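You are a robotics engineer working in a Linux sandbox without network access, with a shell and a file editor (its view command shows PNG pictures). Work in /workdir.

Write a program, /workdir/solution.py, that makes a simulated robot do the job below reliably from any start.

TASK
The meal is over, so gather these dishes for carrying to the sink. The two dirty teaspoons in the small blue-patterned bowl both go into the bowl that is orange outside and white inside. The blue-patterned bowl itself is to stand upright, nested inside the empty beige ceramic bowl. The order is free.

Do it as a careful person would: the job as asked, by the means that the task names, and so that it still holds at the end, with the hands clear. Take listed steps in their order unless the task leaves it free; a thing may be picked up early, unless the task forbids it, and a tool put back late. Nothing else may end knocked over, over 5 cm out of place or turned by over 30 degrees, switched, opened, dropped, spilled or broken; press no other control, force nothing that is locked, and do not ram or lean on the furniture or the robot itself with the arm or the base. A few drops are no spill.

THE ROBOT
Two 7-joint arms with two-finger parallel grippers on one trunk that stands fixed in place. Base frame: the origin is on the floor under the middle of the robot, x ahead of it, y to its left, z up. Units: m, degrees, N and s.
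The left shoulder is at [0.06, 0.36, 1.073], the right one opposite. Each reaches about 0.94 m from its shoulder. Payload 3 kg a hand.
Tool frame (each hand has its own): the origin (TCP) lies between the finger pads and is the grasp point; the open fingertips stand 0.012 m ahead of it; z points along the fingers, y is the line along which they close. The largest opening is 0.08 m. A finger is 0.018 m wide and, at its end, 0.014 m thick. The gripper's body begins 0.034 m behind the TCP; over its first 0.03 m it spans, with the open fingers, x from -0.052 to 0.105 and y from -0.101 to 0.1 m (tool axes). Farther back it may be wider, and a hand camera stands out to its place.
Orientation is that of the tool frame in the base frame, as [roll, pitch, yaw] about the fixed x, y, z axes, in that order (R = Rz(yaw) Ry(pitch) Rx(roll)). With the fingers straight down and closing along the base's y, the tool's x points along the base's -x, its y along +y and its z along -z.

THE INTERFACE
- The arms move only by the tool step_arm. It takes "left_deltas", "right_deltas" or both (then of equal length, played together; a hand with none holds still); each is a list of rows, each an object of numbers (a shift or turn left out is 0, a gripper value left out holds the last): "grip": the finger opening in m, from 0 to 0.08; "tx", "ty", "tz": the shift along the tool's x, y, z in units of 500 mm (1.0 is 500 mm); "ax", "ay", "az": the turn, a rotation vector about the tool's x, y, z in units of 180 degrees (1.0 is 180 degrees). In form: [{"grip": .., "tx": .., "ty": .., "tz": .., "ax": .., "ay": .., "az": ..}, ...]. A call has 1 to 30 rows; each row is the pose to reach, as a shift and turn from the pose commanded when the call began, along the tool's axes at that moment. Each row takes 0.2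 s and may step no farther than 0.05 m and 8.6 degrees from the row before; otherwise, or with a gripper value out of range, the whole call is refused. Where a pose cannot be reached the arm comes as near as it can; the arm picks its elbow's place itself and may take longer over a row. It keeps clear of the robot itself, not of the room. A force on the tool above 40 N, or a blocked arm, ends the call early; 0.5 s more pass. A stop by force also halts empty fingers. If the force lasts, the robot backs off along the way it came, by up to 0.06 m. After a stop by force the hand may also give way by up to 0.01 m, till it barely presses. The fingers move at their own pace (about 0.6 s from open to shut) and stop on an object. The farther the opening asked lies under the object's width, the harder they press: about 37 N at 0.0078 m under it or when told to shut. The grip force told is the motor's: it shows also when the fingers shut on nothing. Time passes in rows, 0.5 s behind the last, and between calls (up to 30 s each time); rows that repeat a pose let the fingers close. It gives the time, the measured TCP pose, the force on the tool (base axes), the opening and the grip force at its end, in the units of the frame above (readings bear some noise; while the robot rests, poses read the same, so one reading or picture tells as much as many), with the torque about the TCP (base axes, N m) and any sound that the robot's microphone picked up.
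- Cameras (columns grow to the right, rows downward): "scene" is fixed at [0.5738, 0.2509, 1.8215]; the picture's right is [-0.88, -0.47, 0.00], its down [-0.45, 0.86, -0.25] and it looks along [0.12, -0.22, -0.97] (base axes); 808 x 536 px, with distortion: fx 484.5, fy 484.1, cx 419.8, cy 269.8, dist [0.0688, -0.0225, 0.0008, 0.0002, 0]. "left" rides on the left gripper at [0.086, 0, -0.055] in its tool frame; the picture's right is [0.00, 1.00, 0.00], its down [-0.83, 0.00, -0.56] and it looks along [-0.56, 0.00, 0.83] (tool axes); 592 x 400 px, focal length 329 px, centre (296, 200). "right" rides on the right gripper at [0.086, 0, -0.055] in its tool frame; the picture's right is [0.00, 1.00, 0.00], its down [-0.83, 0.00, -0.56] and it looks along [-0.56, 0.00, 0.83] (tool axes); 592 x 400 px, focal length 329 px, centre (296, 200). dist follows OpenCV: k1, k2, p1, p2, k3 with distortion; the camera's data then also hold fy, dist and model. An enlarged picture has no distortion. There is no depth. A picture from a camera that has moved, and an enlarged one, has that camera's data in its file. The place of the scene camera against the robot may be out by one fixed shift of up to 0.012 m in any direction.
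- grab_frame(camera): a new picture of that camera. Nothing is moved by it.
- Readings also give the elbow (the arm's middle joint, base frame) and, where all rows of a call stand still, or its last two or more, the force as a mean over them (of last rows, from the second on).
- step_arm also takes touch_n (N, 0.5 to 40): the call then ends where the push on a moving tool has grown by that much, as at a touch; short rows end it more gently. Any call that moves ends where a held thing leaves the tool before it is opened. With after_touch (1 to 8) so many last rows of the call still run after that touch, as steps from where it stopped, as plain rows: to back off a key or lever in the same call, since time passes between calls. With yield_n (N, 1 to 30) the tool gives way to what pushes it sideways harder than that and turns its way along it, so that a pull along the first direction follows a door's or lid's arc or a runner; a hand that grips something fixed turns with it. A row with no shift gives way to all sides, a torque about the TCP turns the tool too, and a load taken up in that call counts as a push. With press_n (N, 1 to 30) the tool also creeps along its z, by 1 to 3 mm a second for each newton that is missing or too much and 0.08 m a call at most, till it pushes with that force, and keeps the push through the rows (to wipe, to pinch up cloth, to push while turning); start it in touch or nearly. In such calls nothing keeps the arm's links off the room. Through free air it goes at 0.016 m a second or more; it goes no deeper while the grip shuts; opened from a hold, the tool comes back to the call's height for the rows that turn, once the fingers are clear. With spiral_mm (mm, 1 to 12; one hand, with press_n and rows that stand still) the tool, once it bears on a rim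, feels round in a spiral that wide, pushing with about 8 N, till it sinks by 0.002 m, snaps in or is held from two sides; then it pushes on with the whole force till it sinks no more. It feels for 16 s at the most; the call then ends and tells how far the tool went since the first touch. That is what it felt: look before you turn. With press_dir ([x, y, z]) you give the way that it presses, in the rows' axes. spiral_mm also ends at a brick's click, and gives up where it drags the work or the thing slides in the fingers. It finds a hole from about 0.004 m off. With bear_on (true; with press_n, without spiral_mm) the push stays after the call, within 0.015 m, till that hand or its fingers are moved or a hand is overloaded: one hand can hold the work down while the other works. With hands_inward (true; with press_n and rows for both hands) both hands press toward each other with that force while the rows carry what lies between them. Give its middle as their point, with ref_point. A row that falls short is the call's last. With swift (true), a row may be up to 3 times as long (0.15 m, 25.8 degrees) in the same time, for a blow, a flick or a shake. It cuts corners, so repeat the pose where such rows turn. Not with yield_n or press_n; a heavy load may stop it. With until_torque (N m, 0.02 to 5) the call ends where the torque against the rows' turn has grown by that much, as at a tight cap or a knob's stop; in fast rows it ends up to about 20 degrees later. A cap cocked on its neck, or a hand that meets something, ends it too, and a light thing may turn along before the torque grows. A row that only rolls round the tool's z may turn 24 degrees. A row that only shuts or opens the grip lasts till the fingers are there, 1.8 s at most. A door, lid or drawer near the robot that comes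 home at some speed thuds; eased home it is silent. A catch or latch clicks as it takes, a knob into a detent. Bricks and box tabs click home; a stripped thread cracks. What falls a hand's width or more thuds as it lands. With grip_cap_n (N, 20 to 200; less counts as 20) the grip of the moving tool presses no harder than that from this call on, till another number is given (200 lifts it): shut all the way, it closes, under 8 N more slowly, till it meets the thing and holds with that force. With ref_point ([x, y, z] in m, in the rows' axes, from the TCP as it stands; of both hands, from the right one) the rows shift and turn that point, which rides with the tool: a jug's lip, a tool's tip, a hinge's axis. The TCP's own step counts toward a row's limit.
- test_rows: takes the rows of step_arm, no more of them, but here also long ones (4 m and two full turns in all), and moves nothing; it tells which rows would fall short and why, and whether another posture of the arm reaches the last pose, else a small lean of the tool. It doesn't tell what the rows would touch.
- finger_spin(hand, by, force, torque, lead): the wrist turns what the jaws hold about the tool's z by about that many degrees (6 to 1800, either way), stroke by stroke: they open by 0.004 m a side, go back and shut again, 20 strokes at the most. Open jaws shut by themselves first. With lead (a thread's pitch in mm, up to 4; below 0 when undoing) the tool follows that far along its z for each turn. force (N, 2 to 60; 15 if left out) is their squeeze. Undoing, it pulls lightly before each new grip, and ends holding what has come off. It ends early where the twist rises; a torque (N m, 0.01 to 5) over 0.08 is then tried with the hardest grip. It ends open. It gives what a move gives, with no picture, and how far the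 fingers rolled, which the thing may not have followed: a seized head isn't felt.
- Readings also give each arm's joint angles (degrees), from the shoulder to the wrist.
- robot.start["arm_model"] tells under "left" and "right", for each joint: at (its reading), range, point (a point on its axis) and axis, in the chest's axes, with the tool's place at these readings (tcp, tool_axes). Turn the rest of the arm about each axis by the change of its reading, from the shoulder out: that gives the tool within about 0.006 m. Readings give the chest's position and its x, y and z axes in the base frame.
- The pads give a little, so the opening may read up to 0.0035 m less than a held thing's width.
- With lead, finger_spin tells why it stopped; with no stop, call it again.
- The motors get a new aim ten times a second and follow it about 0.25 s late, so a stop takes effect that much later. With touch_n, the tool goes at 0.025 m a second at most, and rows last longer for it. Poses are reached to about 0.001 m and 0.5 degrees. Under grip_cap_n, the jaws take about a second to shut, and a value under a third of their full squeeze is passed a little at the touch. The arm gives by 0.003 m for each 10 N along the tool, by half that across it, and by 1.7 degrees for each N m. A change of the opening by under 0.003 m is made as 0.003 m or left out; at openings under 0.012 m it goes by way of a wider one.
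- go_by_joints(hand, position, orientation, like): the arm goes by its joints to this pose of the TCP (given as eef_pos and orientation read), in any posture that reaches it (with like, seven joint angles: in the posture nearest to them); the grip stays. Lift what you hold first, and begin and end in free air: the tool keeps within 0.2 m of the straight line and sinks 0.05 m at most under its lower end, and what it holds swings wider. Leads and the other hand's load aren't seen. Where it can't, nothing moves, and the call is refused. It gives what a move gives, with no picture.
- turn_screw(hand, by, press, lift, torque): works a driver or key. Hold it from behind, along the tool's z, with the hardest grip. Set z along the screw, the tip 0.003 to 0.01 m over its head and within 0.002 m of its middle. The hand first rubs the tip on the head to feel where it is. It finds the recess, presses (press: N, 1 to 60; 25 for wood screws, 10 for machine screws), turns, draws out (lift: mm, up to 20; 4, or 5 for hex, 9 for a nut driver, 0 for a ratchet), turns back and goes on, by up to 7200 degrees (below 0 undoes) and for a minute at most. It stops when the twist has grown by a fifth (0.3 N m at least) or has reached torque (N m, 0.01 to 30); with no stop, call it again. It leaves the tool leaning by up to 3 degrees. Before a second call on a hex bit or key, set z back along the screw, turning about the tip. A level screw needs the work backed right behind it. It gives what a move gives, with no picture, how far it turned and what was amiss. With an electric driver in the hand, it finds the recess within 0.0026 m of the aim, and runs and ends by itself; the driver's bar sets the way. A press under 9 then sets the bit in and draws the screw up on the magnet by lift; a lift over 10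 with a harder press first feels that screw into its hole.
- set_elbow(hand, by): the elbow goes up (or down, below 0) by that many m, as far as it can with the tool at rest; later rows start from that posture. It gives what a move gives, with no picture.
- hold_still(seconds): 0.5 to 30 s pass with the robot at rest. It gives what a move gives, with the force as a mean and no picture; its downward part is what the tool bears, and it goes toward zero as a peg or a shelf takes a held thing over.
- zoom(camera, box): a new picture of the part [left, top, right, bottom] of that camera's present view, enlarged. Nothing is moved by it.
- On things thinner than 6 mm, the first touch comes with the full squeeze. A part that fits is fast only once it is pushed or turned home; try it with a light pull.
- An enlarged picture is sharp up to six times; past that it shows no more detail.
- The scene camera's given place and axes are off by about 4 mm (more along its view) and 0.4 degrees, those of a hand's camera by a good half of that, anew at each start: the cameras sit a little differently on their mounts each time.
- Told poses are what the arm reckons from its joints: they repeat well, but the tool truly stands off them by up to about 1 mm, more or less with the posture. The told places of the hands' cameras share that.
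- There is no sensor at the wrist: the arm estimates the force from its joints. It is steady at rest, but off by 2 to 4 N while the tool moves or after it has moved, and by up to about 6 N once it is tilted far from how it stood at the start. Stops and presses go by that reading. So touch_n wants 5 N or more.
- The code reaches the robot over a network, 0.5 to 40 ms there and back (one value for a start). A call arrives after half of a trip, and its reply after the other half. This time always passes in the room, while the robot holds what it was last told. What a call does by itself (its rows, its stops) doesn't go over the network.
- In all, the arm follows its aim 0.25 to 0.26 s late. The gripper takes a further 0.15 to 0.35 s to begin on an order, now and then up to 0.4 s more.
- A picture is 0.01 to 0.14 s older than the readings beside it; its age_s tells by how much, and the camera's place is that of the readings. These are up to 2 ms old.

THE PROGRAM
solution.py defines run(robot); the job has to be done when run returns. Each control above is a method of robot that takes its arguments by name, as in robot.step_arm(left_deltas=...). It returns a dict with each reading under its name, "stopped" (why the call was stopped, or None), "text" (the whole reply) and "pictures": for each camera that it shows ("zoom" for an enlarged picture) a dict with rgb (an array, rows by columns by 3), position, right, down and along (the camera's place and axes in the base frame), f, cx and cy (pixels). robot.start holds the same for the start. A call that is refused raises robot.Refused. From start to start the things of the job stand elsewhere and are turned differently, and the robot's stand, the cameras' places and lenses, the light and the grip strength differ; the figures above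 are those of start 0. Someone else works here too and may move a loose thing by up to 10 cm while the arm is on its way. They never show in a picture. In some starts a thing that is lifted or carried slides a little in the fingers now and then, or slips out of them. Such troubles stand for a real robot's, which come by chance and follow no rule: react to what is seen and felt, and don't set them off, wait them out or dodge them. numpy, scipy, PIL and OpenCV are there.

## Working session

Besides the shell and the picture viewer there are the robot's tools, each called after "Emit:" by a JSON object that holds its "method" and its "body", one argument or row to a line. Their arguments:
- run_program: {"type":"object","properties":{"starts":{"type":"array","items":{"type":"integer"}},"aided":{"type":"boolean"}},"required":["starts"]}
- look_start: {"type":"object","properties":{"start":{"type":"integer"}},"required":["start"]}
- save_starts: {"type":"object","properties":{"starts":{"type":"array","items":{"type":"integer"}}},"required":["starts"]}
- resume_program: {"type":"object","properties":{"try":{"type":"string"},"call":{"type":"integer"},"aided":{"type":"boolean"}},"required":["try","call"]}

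Start 0 reads:
t: 0.0
left_eef_pos: [0.5116, 0.1762, 1.0607]
left_orientation: [179.9, -0.1, 179.9]
left_ft_force: [0.0, 0.0, 0.0]
left_moment: [0.0, 0.0, 0.0]
left_gripper_width: 0.0799
left_grasp_force: 0.0
left_joint angles: [16.7, -9.5, 5.3, 130.9, 1.0, 58.6, 21.3]
left_elbow: [0.086, 0.3442, 1.3983]
right_eef_pos: [0.4589, -0.2299, 1.081]
right_orientation: [180.0, 0.1, 180.0]
right_ft_force: [0.0, 0.0, 0.0]
right_moment: [0.0, 0.0, 0.0]
right_gripper_width: 0.0799
right_grasp_force: 0.1
right_joint angles: [10.5, -22.9, 7.0, 140.9, 3.1, 61.8, 15.5]
right_elbow: [0.011, -0.3589, 1.396]
chest position: [-0.0001, -0.0001, 1.0729]
chest axes: [[1.0, -0.0002, 0.0], [0.0002, 1.0, 0.0], [0.0, 0.0, 1.0]]
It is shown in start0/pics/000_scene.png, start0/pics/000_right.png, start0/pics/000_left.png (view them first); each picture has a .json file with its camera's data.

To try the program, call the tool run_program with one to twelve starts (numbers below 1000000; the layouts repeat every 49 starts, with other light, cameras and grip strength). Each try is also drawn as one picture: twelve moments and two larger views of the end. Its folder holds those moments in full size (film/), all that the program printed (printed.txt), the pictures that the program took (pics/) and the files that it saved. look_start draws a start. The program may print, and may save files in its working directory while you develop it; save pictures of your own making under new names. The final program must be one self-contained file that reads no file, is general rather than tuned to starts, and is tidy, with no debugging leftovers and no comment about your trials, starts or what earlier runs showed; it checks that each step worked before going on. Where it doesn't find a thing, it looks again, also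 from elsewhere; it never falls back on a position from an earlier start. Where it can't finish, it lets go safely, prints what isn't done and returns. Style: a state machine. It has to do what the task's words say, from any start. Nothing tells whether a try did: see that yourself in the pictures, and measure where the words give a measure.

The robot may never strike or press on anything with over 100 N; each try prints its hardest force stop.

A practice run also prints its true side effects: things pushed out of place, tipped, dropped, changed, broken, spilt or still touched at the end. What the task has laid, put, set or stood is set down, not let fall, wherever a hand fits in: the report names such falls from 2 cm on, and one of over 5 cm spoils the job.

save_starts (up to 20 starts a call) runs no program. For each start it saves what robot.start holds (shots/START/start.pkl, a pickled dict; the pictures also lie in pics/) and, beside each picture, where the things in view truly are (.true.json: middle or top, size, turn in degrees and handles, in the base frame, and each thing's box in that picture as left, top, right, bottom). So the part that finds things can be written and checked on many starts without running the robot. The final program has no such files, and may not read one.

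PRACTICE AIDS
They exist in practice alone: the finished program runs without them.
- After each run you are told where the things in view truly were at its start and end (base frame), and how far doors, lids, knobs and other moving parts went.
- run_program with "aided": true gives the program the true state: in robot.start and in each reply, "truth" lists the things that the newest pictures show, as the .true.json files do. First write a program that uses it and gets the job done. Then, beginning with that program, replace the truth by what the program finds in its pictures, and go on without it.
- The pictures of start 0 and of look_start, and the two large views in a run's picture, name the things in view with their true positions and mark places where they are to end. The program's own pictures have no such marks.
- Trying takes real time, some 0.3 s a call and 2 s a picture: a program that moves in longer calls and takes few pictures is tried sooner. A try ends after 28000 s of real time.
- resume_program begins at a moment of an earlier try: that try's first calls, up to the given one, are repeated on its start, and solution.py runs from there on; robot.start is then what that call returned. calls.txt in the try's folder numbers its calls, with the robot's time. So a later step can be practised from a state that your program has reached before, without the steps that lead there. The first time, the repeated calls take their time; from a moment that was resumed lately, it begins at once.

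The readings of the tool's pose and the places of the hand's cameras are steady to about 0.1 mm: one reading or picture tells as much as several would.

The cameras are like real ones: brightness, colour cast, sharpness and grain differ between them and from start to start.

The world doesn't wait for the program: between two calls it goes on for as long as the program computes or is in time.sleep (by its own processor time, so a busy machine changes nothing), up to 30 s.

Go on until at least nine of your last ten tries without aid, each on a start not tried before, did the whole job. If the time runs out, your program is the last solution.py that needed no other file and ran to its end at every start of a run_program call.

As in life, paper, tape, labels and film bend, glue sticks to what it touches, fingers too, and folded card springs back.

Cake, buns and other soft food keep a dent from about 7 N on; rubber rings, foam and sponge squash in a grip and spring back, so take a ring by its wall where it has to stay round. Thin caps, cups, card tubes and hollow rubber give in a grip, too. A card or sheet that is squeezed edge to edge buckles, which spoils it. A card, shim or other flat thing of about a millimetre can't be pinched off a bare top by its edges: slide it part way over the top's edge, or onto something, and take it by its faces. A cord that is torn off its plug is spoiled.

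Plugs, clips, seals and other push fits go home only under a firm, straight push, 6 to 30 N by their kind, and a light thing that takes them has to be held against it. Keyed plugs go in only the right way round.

```bash
cd /workdir; ls -laR . | head -50; for f in start0/pics/*.json; do echo $f; cat $f; echo; done; python3 -c "import cv2, scipy, numpy, sys; print(cv2.__version__, scipy.__version__, numpy.__version__, sys.version)"; nproc; free -g
```

```text
.:
total 16
drwxr-xr-x  4 agent agent 4096 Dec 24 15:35 .
drwxr-xr-x 22 root  root  4096 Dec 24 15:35 ..
drwxr-xr-x  2 agent agent 4096 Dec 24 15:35 pics
drwxr-xr-x  3 agent agent 4096 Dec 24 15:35 start0

./pics:
total 8
drwxr-xr-x 2 agent agent 4096 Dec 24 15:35 .
drwxr-xr-x 4 agent agent 4096 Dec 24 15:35 ..

./start0:
total 12
drwxr-xr-x 3 agent agent 4096 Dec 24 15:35 .
drwxr-xr-x 4 agent agent 4096 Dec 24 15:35 ..
drwxr-xr-x 2 agent agent 4096 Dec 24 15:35 pics

./start0/pics:
total 1292
drwxr-xr-x 2 agent agent   4096 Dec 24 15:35 .
drwxr-xr-x 3 agent agent   4096 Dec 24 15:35 ..
-rw-r--r-- 1 agent agent    192 Jan  1  1970 000_left.json
-rw-r--r-- 1 agent agent 355543 Jan  1  1970 000_left.png
-rw-r--r-- 1 agent agent    193 Jan  1  1970 000_right.json
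-rw-r--r-- 1 agent agent 353593 Jan  1  1970 000_right.png
-rw-r--r-- 1 agent agent    277 Jan  1  1970 000_scene.json
-rw-r--r-- 1 agent agent 587078 Jan  1  1970 000_scene.png
start0/pics/000_left.json
{"position": [0.4266, 0.1769, 1.1159], "right": [-0.0004, 1.0, 0.0004], "down": [0.8284, 0.0, 0.5601], "along": [0.5601, 0.0006, -0.8284], "f": 329.2, "cx": 296.0, "cy": 200.0, "age_s": 0.024}
start0/pics/000_right.json
{"position": [0.3731, -0.2303, 1.136], "right": [-0.002, 1.0, -0.001], "down": [0.8271, 0.0021, 0.562], "along": [0.5621, 0.0003, -0.8272], "f": 329.2, "cx": 296.0, "cy": 200.0, "age_s": 0.019}
start0/pics/000_scene.json
{"position": [0.5738, 0.2509, 1.8215], "right": [-0.8841, -0.4673, 0.0], "down": [-0.4526, 0.8563, -0.2488], "along": [0.1163, -0.2199, -0.9686], "f": 484.5, "cx": 419.8, "cy": 269.8, "fy": 484.1, "dist": [0.0688, -0.0225, 0.0008, 0.0002, 0], "model": "radial", "age_s": 0.054}
4.12.0 1.16.1 2.3.5 3.13.15 (main, Aug  5 2026, 12:25:43) [GCC 15.3.0]
2
               total        used        free      shared  buff/cache   available
Mem:               3           0           3           0           0           3
Swap:              0           0           0
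```

View /workdir/start0/pics/000_scene.png

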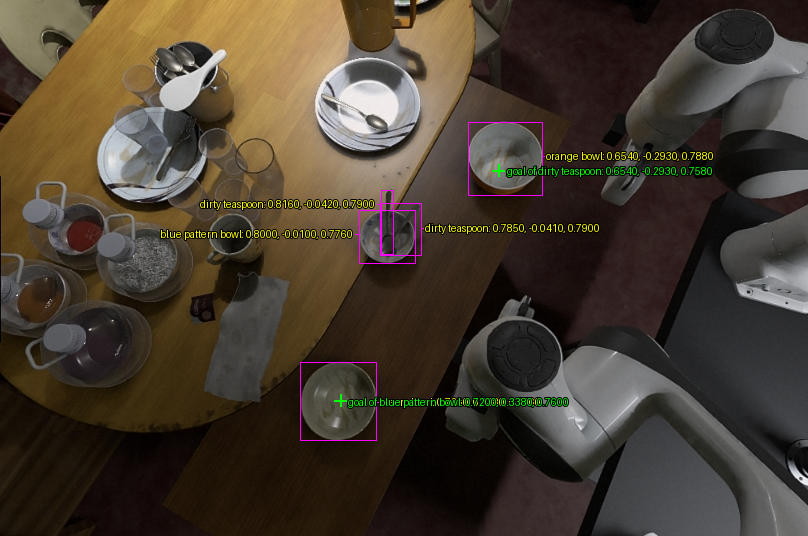

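View /workdir/start0/pics/000_left.png

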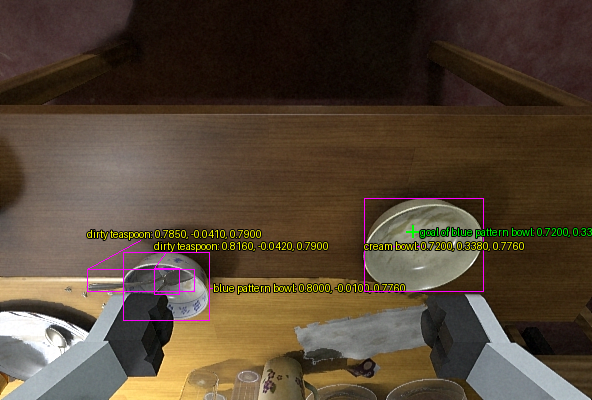

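View /workdir/start0/pics/000_right.png

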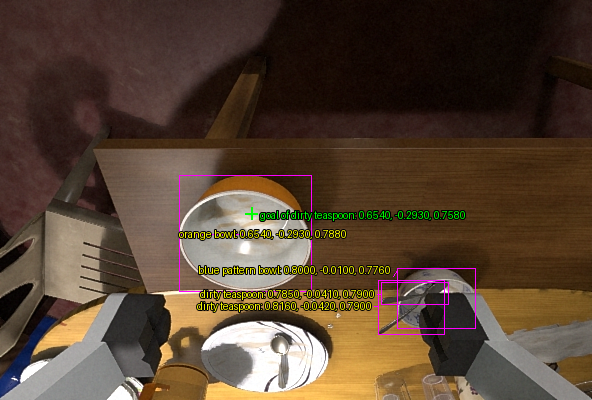

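Emit:
{"method": "save_starts", "body": {
  "starts": [0,1,2,3,4,5,6,7,8,9,10,11,12,13,14,15,16,17,18,19]
}}

```text
shots/0: start.pkl, pics/000_scene.true.json, pics/000_right.true.json, pics/000_left.true.json
shots/1: start.pkl, pics/000_scene.true.json, pics/000_right.true.json, pics/000_left.true.json
shots/2: start.pkl, pics/000_scene.true.json, pics/000_right.true.json, pics/000_left.true.json
shots/3: start.pkl, pics/000_scene.true.json, pics/000_right.true.json, pics/000_left.true.json
shots/4: start.pkl, pics/000_scene.true.json, pics/000_right.true.json, pics/000_left.true.json
shots/5: start.pkl, pics/000_scene.true.json, pics/000_right.true.json, pics/000_left.true.json
shots/6: start.pkl, pics/000_scene.true.json, pics/000_right.true.json, pics/000_left.true.json
shots/7: start.pkl, pics/000_scene.true.json, pics/000_right.true.json, pics/000_left.true.json
shots/8: start.pkl, pics/000_scene.true.json, pics/000_right.true.json, pics/000_left.true.json
shots/9: start.pkl, pics/000_scene.true.json, pics/000_right.true.json, pics/000_left.true.json
shots/10: start.pkl, pics/000_scene.true.json, pics/000_right.true.json, pics/000_left.true.json
shots/11: start.pkl, pics/000_scene.true.json, pics/000_right.true.json, pics/000_left.true.json
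shots/12: start.pkl, pics/000_scene.true.json, pics/000_right.true.json, pics/000_left.true.json
shots/13: start.pkl, pics/000_scene.true.json, pics/000_right.true.json, pics/000_left.true.json
shots/14: start.pkl, pics/000_scene.true.json, pics/000_right.true.json, pics/000_left.true.json
shots/15: start.pkl, pics/000_scene.true.json, pics/000_right.true.json, pics/000_left.true.json
shots/16: start.pkl, pics/000_scene.true.json, pics/000_right.true.json, pics/000_left.true.json
shots/17: start.pkl, pics/000_scene.true.json, pics/000_right.true.json, pics/000_left.true.json
shots/18: start.pkl, pics/000_scene.true.json, pics/000_right.true.json, pics/000_left.true.json
shots/19: start.pkl, pics/000_scene.true.json, pics/000_right.true.json, pics/000_left.true.json
```

```bash
cd /workdir; ls -R shots/0; cat shots/0/pics/000_scene.true.json; echo; python3 -c "
import pickle
s=pickle.load(open('shots/0/start.pkl','rb'))
for k,v in s.items():
    if k=='pictures':
        for c,p in v.items():
            print(c,{a:(b.shape if hasattr(b,'shape') and b.ndim>1 else b) for a,b in p.items()})
    else: print(k,repr(v))
"
```

```text
shots/0:
pics
start.pkl

shots/0/pics:
000_left.json
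000_left.png
000_left.true.json
000_right.json
000_right.png
000_right.true.json
000_scene.json
000_scene.png
000_scene.true.json
{"time_s": 0.0, "things": [{"name": "dirty teaspoon", "centre": [0.816, -0.042, 0.79], "size": [0.142, 0.031, 0.013], "yaw": -64.0, "tilt": 29, "foot_top_z": [0.749, 0.831], "handles": [[0.827, -0.063, 0.806]], "box": [381, 190, 393, 254]}, {"name": "orange bowl", "centre": [0.654, -0.293, 0.788], "size": [0.163, 0.159, 0.075], "yaw": 95.0, "tilt": 0, "foot_top_z": [0.75, 0.825], "box": [468, 122, 542, 195]}, {"name": "dirty teaspoon", "centre": [0.785, -0.041, 0.79], "size": [0.142, 0.031, 0.013], "yaw": -104.0, "tilt": 24, "foot_top_z": [0.755, 0.825], "handles": [[0.779, -0.064, 0.805]], "box": [380, 203, 421, 255]}, {"name": "blue pattern bowl", "centre": [0.8, -0.01, 0.776], "size": [0.12, 0.117, 0.053], "yaw": -90.0, "tilt": 0, "foot_top_z": [0.75, 0.803], "box": [359, 210, 415, 263]}, {"name": "cream bowl", "centre": [0.72, 0.338, 0.776], "size": [0.15, 0.146, 0.051], "yaw": -45.0, "tilt": 0, "foot_top_z": [0.75, 0.801], "box": [300, 362, 376, 440]}]}
stopped None
text 't: 0.0\nleft_eef_pos: [0.5116, 0.1762, 1.0607]\nleft_orientation: [179.9, -0.1, 179.9]\nleft_ft_force: [0.0, 0.0, 0.0]\nleft_moment: [0.0, 0.0, 0.0]\nleft_gripper_width: 0.0799\nleft_grasp_force: 0.0\nleft_joint angles: [16.7, -9.5, 5.3, 130.9, 1.0, 58.6, 21.3]\nleft_elbow: [0.086, 0.3442, 1.3983]\nright_eef_pos: [0.4589, -0.2299, 1.081]\nright_orientation: [180.0, 0.1, 180.0]\nright_ft_force: [0.0, 0.0, 0.0]\nright_moment: [0.0, 0.0, 0.0]\nright_gripper_width: 0.0799\nright_grasp_force: 0.1\nright_joint angles: [10.5, -22.9, 7.0, 140.9, 3.1, 61.8, 15.5]\nright_elbow: [0.011, -0.3589, 1.396]\nchest position: [-0.0001, -0.0001, 1.0729]\nchest axes: [[1.0, -0.0002, 0.0], [0.0002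, 1.0, 0.0], [0.0, 0.0, 1.0]]'
t 0.0
left_eef_pos [0.5116, 0.1762, 1.0607]
left_orientation [179.9, -0.1, 179.9]
left_ft_force [0.0, 0.0, 0.0]
left_moment [0.0, 0.0, 0.0]
left_gripper_width 0.0799
left_grasp_force 0.0
left_joint angles [16.7, -9.5, 5.3, 130.9, 1.0, 58.6, 21.3]
left_elbow [0.086, 0.3442, 1.3983]
right_eef_pos [0.4589, -0.2299, 1.081]
right_orientation [180.0, 0.1, 180.0]
right_ft_force [0.0, 0.0, 0.0]
right_moment [0.0, 0.0, 0.0]
right_gripper_width 0.0799
right_grasp_force 0.1
right_joint angles [10.5, -22.9, 7.0, 140.9, 3.1, 61.8, 15.5]
right_elbow [0.011, -0.3589, 1.396]
chest position [-0.0001, -0.0001, 1.0729]
chest axes [[1.0, -0.0002, 0.0], [0.0002, 1.0, 0.0], [0.0, 0.0, 1.0]]
scene {'position': array([0.5738, 0.2509, 1.8215]), 'right': array([-0.8841, -0.4673,  0.    ]), 'down': array([-0.4526,  0.8563, -0.2488]), 'along': array([ 0.1163, -0.2199, -0.9686]), 'f': 484.5, 'cx': 419.8, 'cy': 269.8, 'fy': 484.1, 'dist': array([ 0.0688, -0.0225,  0.0008,  0.0002,  0.    ]), 'model': 'radial', 'age_s': 0.054, 'rgb': (536, 808, 3)}
right {'position': array([ 0.3731, -0.2303,  1.136 ]), 'right': array([-0.002,  1.   , -0.001]), 'down': array([0.8271, 0.0021, 0.562 ]), 'along': array([ 5.621e-01,  3.000e-04, -8.272e-01]), 'f': 329.2, 'cx': 296.0, 'cy': 200.0, 'age_s': 0.019, 'rgb': (400, 592, 3)}
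left {'position': array([0.4266, 0.1769, 1.1159]), 'right': array([-4.e-04,  1.e+00,  4.e-04]), 'down': array([0.8284, 0.    , 0.5601]), 'along': array([ 5.601e-01,  6.000e-04, -8.284e-01]), 'f': 329.2, 'cx': 296.0, 'cy': 200.0, 'age_s': 0.024, 'rgb': (400, 592, 3)}
arm_model {'left': {'at': [16.69, -9.48, 5.28, 130.95, 0.97, 58.58, 21.29], 'range': [[-164.0, 164.0], [-99.0, 99.0], [-164.0, 164.0], [6.0, 174.0], [-164.0, 164.0], [-33.0, 179.0], [-209.0, 119.0]], 'point': [[0.06, 0.36, 0.0], [0.06, 0.36, 0.0], [0.0102, 0.3749, 0.3117], [0.0856, 0.3444, 0.3252], [0.4301, 0.2081, 0.1949], [0.4301, 0.2081, 0.1949], [0.5119, 0.1761, 0.0877]], 'axis': [[0.0, 0.0, -1.0], [0.2871, 0.9579, 0.0], [0.1577, -0.0473, -0.9864], [0.3728, 0.9278, 0.0152], [-0.794, 0.3106, 0.5226], [0.3647, 0.9311, 0.0007], [0.0012, -0.0012, 1.0]], 'slides': [False, False, False, False, False, False, False], 'tcp': [0.5118, 0.1762, -0.0123], 'tool_axes': [[-1.0, 0.0016, 0.0012], [0.0016, 1.0, 0.0012], [-0.0012, 0.0012, -1.0]]}, 'right': {'at': [10.49, -22.89, 7.03, 140.87, 3.06, 61.84, 15.53], 'range': [[-164.0, 164.0], [-99.0, 99.0], [-164.0, 164.0], [6.0, 174.0], [-164.0, 164.0], [-33.0, 179.0], [-209.0, 119.0]], 'point': [[0.06, -0.36, 0.0], [0.06, -0.36, 0.0], [-0.0609, -0.3824, 0.2911], [0.0115, -0.3587, 0.323], [0.3741, -0.2535, 0.2148], [0.3741, -0.2535, 0.2148], [0.459, -0.2299, 0.1079]], 'axis': [[0.0, 0.0, 1.0], [-0.1821, 0.9833, 0.0], [-0.3825, -0.0708, 0.9212], [-0.2916, 0.9554, -0.0476], [0.85, 0.2359, -0.471], [-0.2677, 0.9635, -0.0005], [0.0012, -0.0002, -1.0]], 'slides': [False, False, False, False, False, False, False], 'tcp': [0.4591, -0.2299, 0.0079], 'tool_axes': [[-1.0, 0.0, -0.0012], [0.0, 1.0, -0.0002], [0.0012, -0.0002, -1.0]]}}
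```

Emit:
{"method": "save_starts", "body": {
  "starts": [20,21,22,23,24,25,26,27,28,29]
}}

```text
shots/20: start.pkl, pics/000_scene.true.json, pics/000_right.true.json, pics/000_left.true.json
shots/21: start.pkl, pics/000_scene.true.json, pics/000_right.true.json, pics/000_left.true.json
shots/22: start.pkl, pics/000_scene.true.json, pics/000_right.true.json, pics/000_left.true.json
shots/23: start.pkl, pics/000_scene.true.json, pics/000_right.true.json, pics/000_left.true.json
shots/24: start.pkl, pics/000_scene.true.json, pics/000_right.true.json, pics/000_left.true.json
shots/25: start.pkl, pics/000_scene.true.json, pics/000_right.true.json, pics/000_left.true.json
shots/26: start.pkl, pics/000_scene.true.json, pics/000_right.true.json, pics/000_left.true.json
shots/27: start.pkl, pics/000_scene.true.json, pics/000_right.true.json, pics/000_left.true.json
shots/28: start.pkl, pics/000_scene.true.json, pics/000_right.true.json, pics/000_left.true.json
shots/29: start.pkl, pics/000_scene.true.json, pics/000_right.true.json, pics/000_left.true.json
```

```bash
cd /workdir; mkdir -p dev; cat > dev/summ.py <<'E'
import pickle,json,numpy as np,cv2
for i in range(30):
    s=pickle.load(open(f'shots/{i}/start.pkl','rb'))
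    T={}
    th=json.load(open(f'shots/{i}/pics/000_scene.true.json'))['things']
    print(i,'cam',s['pictures']['scene']['position'],s['pictures']['scene']['rgb'].shape,s['pictures']['left']['rgb'].shape,round(s['pictures']['left']['f']),'L',s['left_eef_pos'],s['left_orientation'],'R',s['right_eef_pos'])
    for t in sorted(th,key=lambda t:t['name']):
        print('    ',t['name'],t['centre'],t['size'],t['yaw'],t['tilt'],t['foot_top_z'],t.get('handles',''))
ims=[]
for i in range(30):
    s=pickle.load(open(f'shots/{i}/start.pkl','rb'))
    im=cv2.resize(s['pictures']['scene']['rgb'][:,:,::-1],(606,402),interpolation=cv2.INTER_AREA).copy()
    cv2.putText(im,str(i),(5,25),0,0.8,(0,255,0),2)
    ims.append(im)
for k in range(0,30,9):
    b=ims[k:k+9]
    while len(b)<9:b.append(ims[0]*0)
    cv2.imwrite(f'dev/m{k//9}.png',np.vstack([np.hstack(b[j:j+3]) for j in (0,3,6)]))
E
python3 dev/summ.py
```

```text
0 cam [0.5738 0.2509 1.8215] (536, 808, 3) (400, 592, 3) 329 L [0.5116, 0.1762, 1.0607] [179.9, -0.1, 179.9] R [0.4589, -0.2299, 1.081]
     blue pattern bowl [0.8, -0.01, 0.776] [0.12, 0.117, 0.053] -90.0 0 [0.75, 0.803] 
     cream bowl [0.72, 0.338, 0.776] [0.15, 0.146, 0.051] -45.0 0 [0.75, 0.801] 
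     dirty teaspoon [0.816, -0.042, 0.79] [0.142, 0.031, 0.013] -64.0 29 [0.749, 0.831] [[0.827, -0.063, 0.806]]
     dirty teaspoon [0.785, -0.041, 0.79] [0.142, 0.031, 0.013] -104.0 24 [0.755, 0.825] [[0.779, -0.064, 0.805]]
     orange bowl [0.654, -0.293, 0.788] [0.163, 0.159, 0.075] 95.0 0 [0.75, 0.825] 
1 cam [ 0.8633 -0.0229  1.7847] (536, 808, 3) (400, 592, 3) 329 L [0.5704, 0.2001, 1.1373] [-180.0, -0.1, -179.9] R [0.4988, -0.2011, 1.1173]
     blue pattern bowl [0.8, -0.06, 0.776] [0.12, 0.117, 0.053] -90.0 0 [0.75, 0.803] 
     cream bowl [0.633, 0.215, 0.776] [0.15, 0.146, 0.051] 9.0 0 [0.75, 0.801] 
     dirty teaspoon [0.816, -0.092, 0.79] [0.142, 0.031, 0.013] -64.0 29 [0.749, 0.831] [[0.827, -0.113, 0.806]]
     dirty teaspoon [0.785, -0.091, 0.79] [0.142, 0.031, 0.013] -104.0 24 [0.755, 0.825] [[0.779, -0.114, 0.805]]
     orange bowl [0.746, -0.27, 0.788] [0.163, 0.159, 0.075] -174.0 0 [0.75, 0.825] 
2 cam [0.8297 0.1163 1.8101] (536, 808, 3) (400, 592, 3) 329 L [0.5082, 0.1443, 1.047] [-180.0, 0.0, 179.9] R [0.6287, -0.2706, 1.0981]
     blue pattern bowl [0.85, -0.01, 0.776] [0.12, 0.117, 0.053] -90.0 0 [0.75, 0.803] 
     cream bowl [0.7, 0.255, 0.776] [0.15, 0.146, 0.051] 88.0 0 [0.75, 0.801] 
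     dirty teaspoon [0.866, -0.042, 0.79] [0.142, 0.031, 0.013] -64.0 29 [0.749, 0.831] [[0.877, -0.063, 0.806]]
     dirty teaspoon [0.835, -0.041, 0.79] [0.142, 0.031, 0.013] -104.0 24 [0.755, 0.825] [[0.829, -0.064, 0.805]]
     orange bowl [0.771, -0.305, 0.788] [0.163, 0.159, 0.075] 11.0 0 [0.75, 0.825] 
     rice crumb [0.9, -0.198, 0.753] [0.009, 0.006, 0.006] 50.0 0 [0.75, 0.756] 
3 cam [ 0.7121 -0.4734  1.7572] (536, 808, 3) (400, 592, 3) 329 L [0.5103, 0.1096, 1.0533] [-180.0, 0.0, -180.0] R [0.4676, -0.3369, 1.1116]
     blue pattern bowl [0.75, -0.11, 0.776] [0.12, 0.117, 0.053] -90.0 0 [0.75, 0.803] 
     cream bowl [0.695, 0.067, 0.776] [0.15, 0.146, 0.051] -33.0 0 [0.75, 0.801] 
     dirty teaspoon [0.766, -0.142, 0.79] [0.142, 0.031, 0.013] -64.0 29 [0.749, 0.831] [[0.777, -0.163, 0.806]]
     dirty teaspoon [0.735, -0.141, 0.79] [0.142, 0.031, 0.013] -104.0 24 [0.755, 0.825] [[0.729, -0.164, 0.805]]
     orange bowl [0.657, -0.423, 0.788] [0.163, 0.159, 0.075] 51.0 0 [0.75, 0.825] 
4 cam [0.5122 0.1982 1.7813] (536, 808, 3) (400, 592, 3) 329 L [0.5101, 0.1048, 1.0589] [180.0, 0.0, 180.0] R [0.5564, -0.3427, 1.1375]
     blue pattern bowl [0.75, -0.11, 0.776] [0.12, 0.117, 0.053] -90.0 0 [0.75, 0.803] 
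     cream bowl [0.652, 0.202, 0.776] [0.15, 0.146, 0.051] -52.0 0 [0.75, 0.801] 
     dirty teaspoon [0.766, -0.142, 0.79] [0.142, 0.031, 0.013] -64.0 29 [0.749, 0.831] [[0.777, -0.162, 0.806]]
     dirty teaspoon [0.735, -0.141, 0.79] [0.142, 0.031, 0.013] -104.0 24 [0.755, 0.825] [[0.729, -0.164, 0.805]]
     orange bowl [0.615, -0.374, 0.788] [0.163, 0.159, 0.075] 99.0 0 [0.75, 0.825] 
5 cam [0.7219 0.108  1.8319] (536, 808, 3) (400, 592, 3) 329 L [0.5412, 0.1245, 1.1095] [180.0, 0.0, 179.9] R [0.5254, -0.2409, 1.1016]
     blue pattern bowl [0.8, -0.06, 0.776] [0.12, 0.117, 0.053] -90.0 0 [0.75, 0.803] 
     cream bowl [0.678, 0.241, 0.776] [0.15, 0.146, 0.051] -12.0 0 [0.75, 0.801] 
     dirty teaspoon [0.816, -0.092, 0.79] [0.142, 0.031, 0.013] -64.0 29 [0.749, 0.831] [[0.827, -0.113, 0.806]]
     dirty teaspoon [0.785, -0.091, 0.79] [0.142, 0.031, 0.013] -104.0 24 [0.755, 0.825] [[0.779, -0.114, 0.805]]
     orange bowl [0.662, -0.42, 0.788] [0.163, 0.159, 0.075] 174.0 0 [0.75, 0.825] 
6 cam [0.8712 0.0735 1.8828] (536, 808, 3) (400, 592, 3) 329 L [0.4869, 0.1744, 1.1066] [180.0, 0.0, -180.0] R [0.4728, -0.296, 1.0874]
     blue pattern bowl [0.75, -0.06, 0.776] [0.12, 0.117, 0.053] -90.0 0 [0.75, 0.803] 
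     cream bowl [0.59, 0.326, 0.776] [0.15, 0.146, 0.051] -23.0 0 [0.75, 0.801] 
     dirty teaspoon [0.766, -0.092, 0.79] [0.142, 0.031, 0.013] -64.0 29 [0.749, 0.831] [[0.777, -0.113, 0.806]]
     dirty teaspoon [0.735, -0.091, 0.79] [0.142, 0.031, 0.013] -104.0 24 [0.755, 0.825] [[0.729, -0.114, 0.805]]
     orange bowl [0.712, -0.392, 0.788] [0.163, 0.159, 0.075] -105.0 0 [0.75, 0.825] 
7 cam [ 0.7701 -0.3279  1.8127] (536, 808, 3) (400, 592, 3) 329 L [0.4071, 0.0535, 1.0895] [179.9, 0.0, 179.9] R [0.4726, -0.2633, 1.0411]
     blue pattern bowl [0.8, -0.11, 0.776] [0.12, 0.117, 0.053] -90.0 0 [0.75, 0.803] 
     cream bowl [0.629, 0.124, 0.776] [0.15, 0.146, 0.051] -150.0 0 [0.75, 0.801] 
     dirty teaspoon [0.816, -0.142, 0.79] [0.142, 0.031, 0.013] -64.0 29 [0.749, 0.831] [[0.827, -0.163, 0.806]]
     dirty teaspoon [0.785, -0.141, 0.79] [0.142, 0.031, 0.013] -104.0 24 [0.755, 0.825] [[0.779, -0.164, 0.805]]
     orange bowl [0.696, -0.429, 0.788] [0.163, 0.159, 0.075] -161.0 0 [0.75, 0.825] 
8 cam [ 0.7547 -0.2358  1.8828] (536, 808, 3) (400, 592, 3) 329 L [0.6431, 0.2739, 1.1325] [179.9, 0.0, 179.9] R [0.4816, -0.27, 1.0911]
     blue pattern bowl [0.85, -0.06, 0.776] [0.12, 0.117, 0.053] -90.0 0 [0.75, 0.803] 
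     cream bowl [0.799, 0.326, 0.776] [0.15, 0.146, 0.051] 59.0 0 [0.75, 0.801] 
     dirty teaspoon [0.866, -0.092, 0.79] [0.142, 0.031, 0.013] -64.0 29 [0.749, 0.831] [[0.877, -0.112, 0.806]]
     dirty teaspoon [0.835, -0.091, 0.79] [0.142, 0.031, 0.013] -104.0 24 [0.755, 0.825] [[0.829, -0.114, 0.805]]
     orange bowl [0.768, -0.358, 0.788] [0.163, 0.159, 0.075] -40.0 0 [0.75, 0.825] 
9 cam [0.9269 0.124  1.8148] (536, 808, 3) (400, 592, 3) 329 L [0.5147, 0.1521, 1.0745] [-180.0, 0.0, -180.0] R [0.5396, -0.2925, 1.0447]
     blue pattern bowl [0.75, -0.06, 0.776] [0.12, 0.117, 0.053] -90.0 0 [0.75, 0.803] 
     cream bowl [0.695, 0.295, 0.776] [0.15, 0.146, 0.051] 26.0 0 [0.75, 0.801] 
     dirty teaspoon [0.766, -0.092, 0.79] [0.142, 0.031, 0.013] -64.0 29 [0.749, 0.831] [[0.777, -0.112, 0.806]]
     dirty teaspoon [0.735, -0.091, 0.79] [0.142, 0.031, 0.013] -104.0 24 [0.755, 0.825] [[0.729, -0.114, 0.805]]
     orange bowl [0.637, -0.419, 0.788] [0.163, 0.159, 0.075] -9.0 0 [0.75, 0.825] 
     rice crumb [0.8, -0.248, 0.753] [0.009, 0.006, 0.006] 50.0 0 [0.75, 0.756] 
     rice crumb [0.812, -0.226, 0.753] [0.007, 0.009, 0.006] -90.0 0 [0.75, 0.756] 
     rice crumb [0.807, -0.182, 0.753] [0.008, 0.007, 0.006] 120.0 0 [0.75, 0.756] 
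     rice crumb [0.84, -0.202, 0.753] [0.009, 0.009, 0.006] -20.0 0 [0.75, 0.756] 
     rice crumb [0.872, -0.214, 0.753] [0.008, 0.009, 0.006] -170.0 0 [0.75, 0.756] 
10 cam [0.6911 0.2249 1.7946] (536, 808, 3) (400, 592, 3) 329 L [0.5469, 0.1447, 1.1147] [180.0, 0.0, -180.0] R [0.4879, -0.2592, 1.0738]
     blue pattern bowl [0.75, -0.06, 0.776] [0.12, 0.117, 0.053] -90.0 0 [0.75, 0.803] 
     cream bowl [0.584, 0.227, 0.776] [0.15, 0.146, 0.051] 165.0 0 [0.75, 0.801] 
     dirty teaspoon [0.766, -0.092, 0.79] [0.142, 0.031, 0.013] -64.0 29 [0.749, 0.831] [[0.777, -0.113, 0.806]]
     dirty teaspoon [0.735, -0.091, 0.79] [0.142, 0.031, 0.013] -104.0 24 [0.755, 0.825] [[0.729, -0.114, 0.805]]
     orange bowl [0.667, -0.303, 0.788] [0.163, 0.159, 0.075] -37.0 0 [0.75, 0.825] 
11 cam [ 0.7572 -0.2776  1.7687] (536, 808, 3) (400, 592, 3) 329 L [0.4064, 0.0552, 1.0978] [179.9, 0.0, 179.9] R [0.5798, -0.3236, 1.1303]
     blue pattern bowl [0.85, -0.11, 0.776] [0.12, 0.117, 0.053] -90.0 0 [0.75, 0.803] 
     cream bowl [0.718, 0.06, 0.776] [0.15, 0.146, 0.051] 87.0 0 [0.75, 0.801] 
     dirty teaspoon [0.866, -0.142, 0.79] [0.142, 0.031, 0.013] -64.0 29 [0.749, 0.831] [[0.877, -0.163, 0.806]]
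     dirty teaspoon [0.835, -0.141, 0.79] [0.142, 0.031, 0.013] -104.0 24 [0.755, 0.825] [[0.829, -0.164, 0.805]]
     orange bowl [0.711, -0.415, 0.788] [0.163, 0.159, 0.075] 84.0 0 [0.75, 0.825] 
12 cam [ 0.6974 -0.3404  1.8116] (536, 808, 3) (400, 592, 3) 329 L [0.5571, 0.1331, 1.0453] [180.0, 0.0, -180.0] R [0.5658, -0.3056, 1.0534]
     blue pattern bowl [0.8, -0.06, 0.776] [0.12, 0.117, 0.053] -90.0 0 [0.75, 0.803] 
     cream bowl [0.672, 0.134, 0.776] [0.15, 0.146, 0.051] 98.0 0 [0.75, 0.801] 
     dirty teaspoon [0.816, -0.092, 0.79] [0.142, 0.031, 0.013] -64.0 29 [0.749, 0.831] [[0.827, -0.112, 0.806]]
     dirty teaspoon [0.785, -0.091, 0.79] [0.142, 0.031, 0.013] -104.0 24 [0.755, 0.825] [[0.779, -0.114, 0.805]]
     orange bowl [0.751, -0.386, 0.788] [0.163, 0.159, 0.075] 71.0 0 [0.75, 0.825] 
13 cam [ 0.6612 -0.3306  1.832 ] (536, 808, 3) (400, 592, 3) 329 L [0.6722, 0.1412, 1.0893] [-180.0, 0.0, -180.0] R [0.5081, -0.3754, 1.082]
     blue pattern bowl [0.8, -0.11, 0.776] [0.12, 0.117, 0.053] -90.0 0 [0.75, 0.803] 
     cream bowl [0.695, 0.192, 0.776] [0.15, 0.146, 0.051] 136.0 0 [0.75, 0.801] 
     dirty teaspoon [0.816, -0.142, 0.79] [0.142, 0.031, 0.013] -64.0 29 [0.749, 0.831] [[0.827, -0.162, 0.806]]
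     dirty teaspoon [0.785, -0.141, 0.79] [0.142, 0.031, 0.013] -104.0 24 [0.755, 0.825] [[0.779, -0.164, 0.805]]
     orange bowl [0.642, -0.446, 0.788] [0.163, 0.159, 0.075] 169.0 0 [0.75, 0.825] 
14 cam [0.5843 0.2348 1.7393] (536, 808, 3) (400, 592, 3) 329 L [0.5323, 0.2028, 1.1256] [-180.0, 0.1, 180.0] R [0.5989, -0.298, 1.1152]
     blue pattern bowl [0.8, -0.01, 0.776] [0.12, 0.117, 0.053] -90.0 0 [0.75, 0.803] 
     cream bowl [0.729, 0.248, 0.776] [0.15, 0.146, 0.051] 38.0 0 [0.75, 0.801] 
     dirty teaspoon [0.816, -0.042, 0.79] [0.142, 0.031, 0.013] -64.0 29 [0.749, 0.831] [[0.827, -0.063, 0.806]]
     dirty teaspoon [0.785, -0.041, 0.79] [0.142, 0.031, 0.013] -104.0 24 [0.755, 0.825] [[0.779, -0.064, 0.805]]
     orange bowl [0.617, -0.152, 0.788] [0.163, 0.159, 0.075] 178.0 0 [0.75, 0.825] 
15 cam [ 0.5857 -0.3043  2.1311] (536, 808, 3) (400, 592, 3) 329 L [0.6349, 0.1534, 1.0761] [-179.9, 0.0, 180.0] R [0.5558, -0.2328, 1.1188]
     blue pattern bowl [0.75, -0.06, 0.776] [0.12, 0.117, 0.053] -90.0 0 [0.75, 0.803] 
     cream bowl [0.571, 0.253, 0.776] [0.15, 0.146, 0.051] -86.0 0 [0.75, 0.801] 
     dirty teaspoon [0.766, -0.092, 0.79] [0.142, 0.031, 0.013] -64.0 29 [0.749, 0.831] [[0.777, -0.113, 0.806]]
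     dirty teaspoon [0.735, -0.091, 0.79] [0.142, 0.031, 0.013] -104.0 24 [0.755, 0.825] [[0.729, -0.114, 0.805]]Traceback (most recent call last):
  File "/workdir/dev/summ.py", line 8, in <module>
    print('    ',t['name'],t['centre'],t['size'],t['yaw'],t['tilt'],t['foot_top_z'],t.get('handles',''))
                                       ~^^^^^^^^
KeyError: 'size'
```

View /workdir/dev/m0.png

```text
The path /workdir/dev/m0.png does not exist. Please provide a valid path.
```

```bash
cd /workdir; cat shots/15/pics/000_scene.true.json; echo; cat > dev/summ.py <<'E'
import pickle,json,numpy as np,cv2
for i in range(15,30):
    s=pickle.load(open(f'shots/{i}/start.pkl','rb'))
    th=json.load(open(f'shots/{i}/pics/000_scene.true.json'))['things']
    print(i,'cam',s['pictures']['scene']['position'],round(s['pictures']['left']['f']),'L',s['left_eef_pos'],'R',s['right_eef_pos'])
    print('    ',[(t['name'][:6],t.get('centre'),t.get('yaw')) for t in sorted(th,key=lambda t:t['name']) if 'rice' not in t['name']])
ims=[]
for i in range(30):
    s=pickle.load(open(f'shots/{i}/start.pkl','rb'))
    im=cv2.resize(s['pictures']['scene']['rgb'][:,:,::-1],(606,402),interpolation=cv2.INTER_AREA).copy()
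    cv2.putText(im,str(i),(5,25),0,0.8,(0,255,0),2)
    ims.append(im)
for k in range(0,30,9):
    b=ims[k:k+9]
    while len(b)<9:b.append(ims[0]*0)
    cv2.imwrite(f'dev/m{k//9}.png',np.vstack([np.hstack(b[j:j+3]) for j in (0,3,6)]))
E
python3 dev/summ.py
```

```text
{"time_s": 0.0, "things": [{"name": "dirty teaspoon", "centre": [0.766, -0.092, 0.79], "size": [0.142, 0.031, 0.013], "yaw": -64.0, "tilt": 29, "foot_top_z": [0.749, 0.831], "handles": [[0.777, -0.113, 0.806]], "box": [529, 316, 550, 367]}, {"name": "orange bowl", "centre": [0.592, -0.3, 0.788], "size": [0.163, 0.159, 0.075], "yaw": 77.0, "tilt": 0, "foot_top_z": [0.75, 0.825], "box": [379, 377, 467, 462]}, {"name": "dirty teaspoon", "centre": [0.735, -0.091, 0.79], "size": [0.142, 0.031, 0.013], "yaw": -104.0, "tilt": 24, "foot_top_z": [0.755, 0.825], "handles": [[0.729, -0.114, 0.805]], "box": [506, 303, 540, 359]}, {"name": "blue pattern bowl", "centre": [0.75, -0.06, 0.776], "size": [0.12, 0.117, 0.053], "yaw": -90.0, "tilt": 0, "foot_top_z": [0.75, 0.803], "box": [503, 286, 566, 348]}, {"name": "cream bowl", "centre": [0.571, 0.253, 0.776], "size": [0.15, 0.146, 0.051], "yaw": -86.0, "tilt": 0, "foot_top_z": [0.75, 0.801], "box": [450, 120, 517, 182]}, {"name": "rice crumb", "centre": [0.8, -0.248, 0.753], "size": [0.009, 0.006, 0.006], "yaw": 50.0, "tilt": 0, "foot_top_z": [0.75, 0.756]}, {"name": "dish rag", "centre": [0.919, 0.264, 0.753], "corners": [[1.012, 0.159, 0.755], [0.934, 0.404, 0.753], [0.82, 0.37, 0.754], [0.902, 0.122, 0.754]], "top_z": 0.76, "own_corners": [[0.82, 0.37, 0.754], [0.902, 0.122, 0.754], [1.012, 0.159, 0.755], [0.934, 0.404, 0.753]], "lies_open": 0.99, "box": [612, 131, 684, 258]}, {"name": "rice crumb", "centre": [0.812, -0.226, 0.753], "size": [0.007, 0.009, 0.006], "yaw":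 -90.0, "tilt": 0, "foot_top_z": [0.75, 0.756]}]}
15 cam [ 0.5857 -0.3043  2.1311] 329 L [0.6349, 0.1534, 1.0761] R [0.5558, -0.2328, 1.1188]
     [('blue p', [0.75, -0.06, 0.776], -90.0), ('cream ', [0.571, 0.253, 0.776], -86.0), ('dirty ', [0.766, -0.092, 0.79], -64.0), ('dirty ', [0.735, -0.091, 0.79], -104.0), ('dish r', [0.919, 0.264, 0.753], None), ('orange', [0.592, -0.3, 0.788], 77.0)]
16 cam [0.7907 0.1864 1.7916] 329 L [0.6653, 0.1562, 1.0851] R [0.5507, -0.2931, 1.0763]
     [('blue p', [0.75, -0.11, 0.776], -90.0), ('cream ', [0.713, 0.318, 0.776], 77.0), ('dirty ', [0.766, -0.142, 0.79], -64.0), ('dirty ', [0.735, -0.141, 0.79], -104.0), ('dish r', [0.919, 0.214, 0.753], None), ('orange', [0.59, -0.302, 0.788], -85.0)]
17 cam [0.9405 0.0877 1.7395] 329 L [0.5059, 0.1405, 1.0696] R [0.6237, -0.3056, 1.0773]
     [('blue p', [0.85, -0.06, 0.776], -90.0), ('cream ', [0.74, 0.277, 0.776], -137.0), ('dirty ', [0.866, -0.092, 0.79], -64.0), ('dirty ', [0.835, -0.091, 0.79], -104.0), ('orange', [0.688, -0.207, 0.788], -97.0)]
18 cam [ 0.4948 -0.0918  1.743 ] 329 L [0.6687, 0.1431, 1.1119] R [0.4406, -0.2657, 1.0954]
     [('blue p', [0.8, -0.06, 0.776], -90.0), ('cream ', [0.63, 0.078, 0.776], -75.0), ('dirty ', [0.816, -0.092, 0.79], -64.0), ('dirty ', [0.785, -0.091, 0.79], -104.0), ('orange', [0.658, -0.286, 0.788], 126.0)]
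19 cam [ 0.7053 -0.1073  1.8491] 329 L [0.5127, 0.1333, 1.0898] R [0.5732, -0.2744, 1.062]
     [('blue p', [0.75, -0.01, 0.776], -90.0), ('cream ', [0.612, 0.237, 0.776], 87.0), ('dirty ', [0.766, -0.042, 0.79], -64.0), ('dirty ', [0.735, -0.041, 0.79], -104.0), ('orange', [0.585, -0.403, 0.788], 53.0)]
20 cam [0.7105 0.2086 1.8392] 329 L [0.6631, 0.1278, 1.1397] R [0.5953, -0.3558, 1.103]
     [('blue p', [0.85, -0.11, 0.776], -90.0), ('cream ', [0.7, 0.224, 0.776], 151.0), ('dirty ', [0.866, -0.142, 0.79], -64.0), ('dirty ', [0.835, -0.141, 0.79], -104.0), ('orange', [0.785, -0.43, 0.788], -102.0)]
21 cam [ 0.6901 -0.2251  1.8262] 329 L [0.6772, 0.14, 1.072] R [0.5331, -0.3684, 1.1179]
     [('blue p', [0.75, -0.06, 0.776], -90.0), ('cream ', [0.605, 0.238, 0.776], -155.0), ('dirty ', [0.766, -0.092, 0.79], -64.0), ('dirty ', [0.735, -0.091, 0.79], -104.0), ('dish r', [0.919, 0.264, 0.753], None), ('orange', [0.579, -0.396, 0.788], 87.0)]
22 cam [ 0.6391 -0.2382  1.8871] 329 L [0.5167, 0.1417, 1.1428] R [0.5434, -0.2382, 1.054]
     [('blue p', [0.75, -0.06, 0.776], -90.0), ('cream ', [0.621, 0.302, 0.776], 75.0), ('dirty ', [0.766, -0.092, 0.79], -64.0), ('dirty ', [0.735, -0.091, 0.79], -104.0), ('orange', [0.594, -0.451, 0.788], -99.0)]
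23 cam [ 0.7902 -0.1972  1.7058] 329 L [0.4956, 0.1544, 1.1453] R [0.6264, -0.3074, 1.0927]
     [('blue p', [0.85, -0.01, 0.776], -90.0), ('cream ', [0.716, 0.193, 0.776], 1.0), ('dirty ', [0.866, -0.042, 0.79], -64.0), ('dirty ', [0.835, -0.041, 0.79], -104.0), ('orange', [0.686, -0.187, 0.788], -93.0)]
24 cam [0.6083 0.021  1.9147] 329 L [0.5096, 0.1327, 1.0674] R [0.5124, -0.2999, 1.1449]
     [('blue p', [0.8, -0.11, 0.776], -90.0), ('cream ', [0.699, 0.306, 0.776], 65.0), ('dirty ', [0.816, -0.142, 0.79], -64.0), ('dirty ', [0.785, -0.141, 0.79], -104.0), ('orange', [0.654, -0.46, 0.788], 73.0)]
25 cam [ 0.716  -0.0028  1.7384] 329 L [0.539, 0.2777, 1.1027] R [0.6113, -0.278, 1.0703]
     [('blue p', [0.8, -0.01, 0.776], -90.0), ('cream ', [0.661, 0.193, 0.776], 46.0), ('dirty ', [0.816, -0.042, 0.79], -64.0), ('dirty ', [0.785, -0.041, 0.79], -104.0), ('orange', [0.646, -0.198, 0.788], 91.0)]
26 cam [ 0.5094 -0.1007  1.8325] 329 L [0.6693, 0.1914, 1.1165] R [0.4745, -0.3677, 1.0466]
     [('blue p', [0.75, -0.11, 0.776], -90.0), ('cream ', [0.634, 0.139, 0.776], -14.0), ('dirty ', [0.766, -0.142, 0.79], -64.0), ('dirty ', [0.735, -0.141, 0.79], -104.0), ('dish r', [0.919, 0.214, 0.753], None), ('orange', [0.628, -0.436, 0.788], -120.0)]
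27 cam [0.5292 0.2512 1.7796] 329 L [0.5912, 0.132, 1.0681] R [0.5712, -0.3577, 1.0939]
     [('blue p', [0.8, -0.11, 0.776], -90.0), ('cream ', [0.657, 0.251, 0.776], 45.0), ('dirty ', [0.816, -0.142, 0.79], -64.0), ('dirty ', [0.785, -0.141, 0.79], -104.0), ('orange', [0.652, -0.332, 0.788], -101.0)]
28 cam [ 0.7034 -0.0046  1.8384] 329 L [0.612, 0.2047, 1.1194] R [0.5002, -0.2645, 1.1297]
     [('blue p', [0.75, -0.06, 0.776], -90.0), ('cream ', [0.668, 0.237, 0.776], 125.0), ('dirty ', [0.766, -0.092, 0.79], -64.0), ('dirty ', [0.735, -0.091, 0.79], -104.0), ('orange', [0.63, -0.384, 0.788], -3.0)]
29 cam [ 0.925  -0.0731  1.7206] 329 L [0.5426, 0.2354, 1.1316] R [0.5739, -0.2946, 1.0382]
     [('blue p', [0.85, -0.06, 0.776], -90.0), ('cream ', [0.689, 0.179, 0.776], -103.0), ('dirty ', [0.866, -0.092, 0.79], -64.0), ('dirty ', [0.835, -0.091, 0.79], -104.0), ('orange', [0.72, -0.256, 0.788], -3.0)]
```

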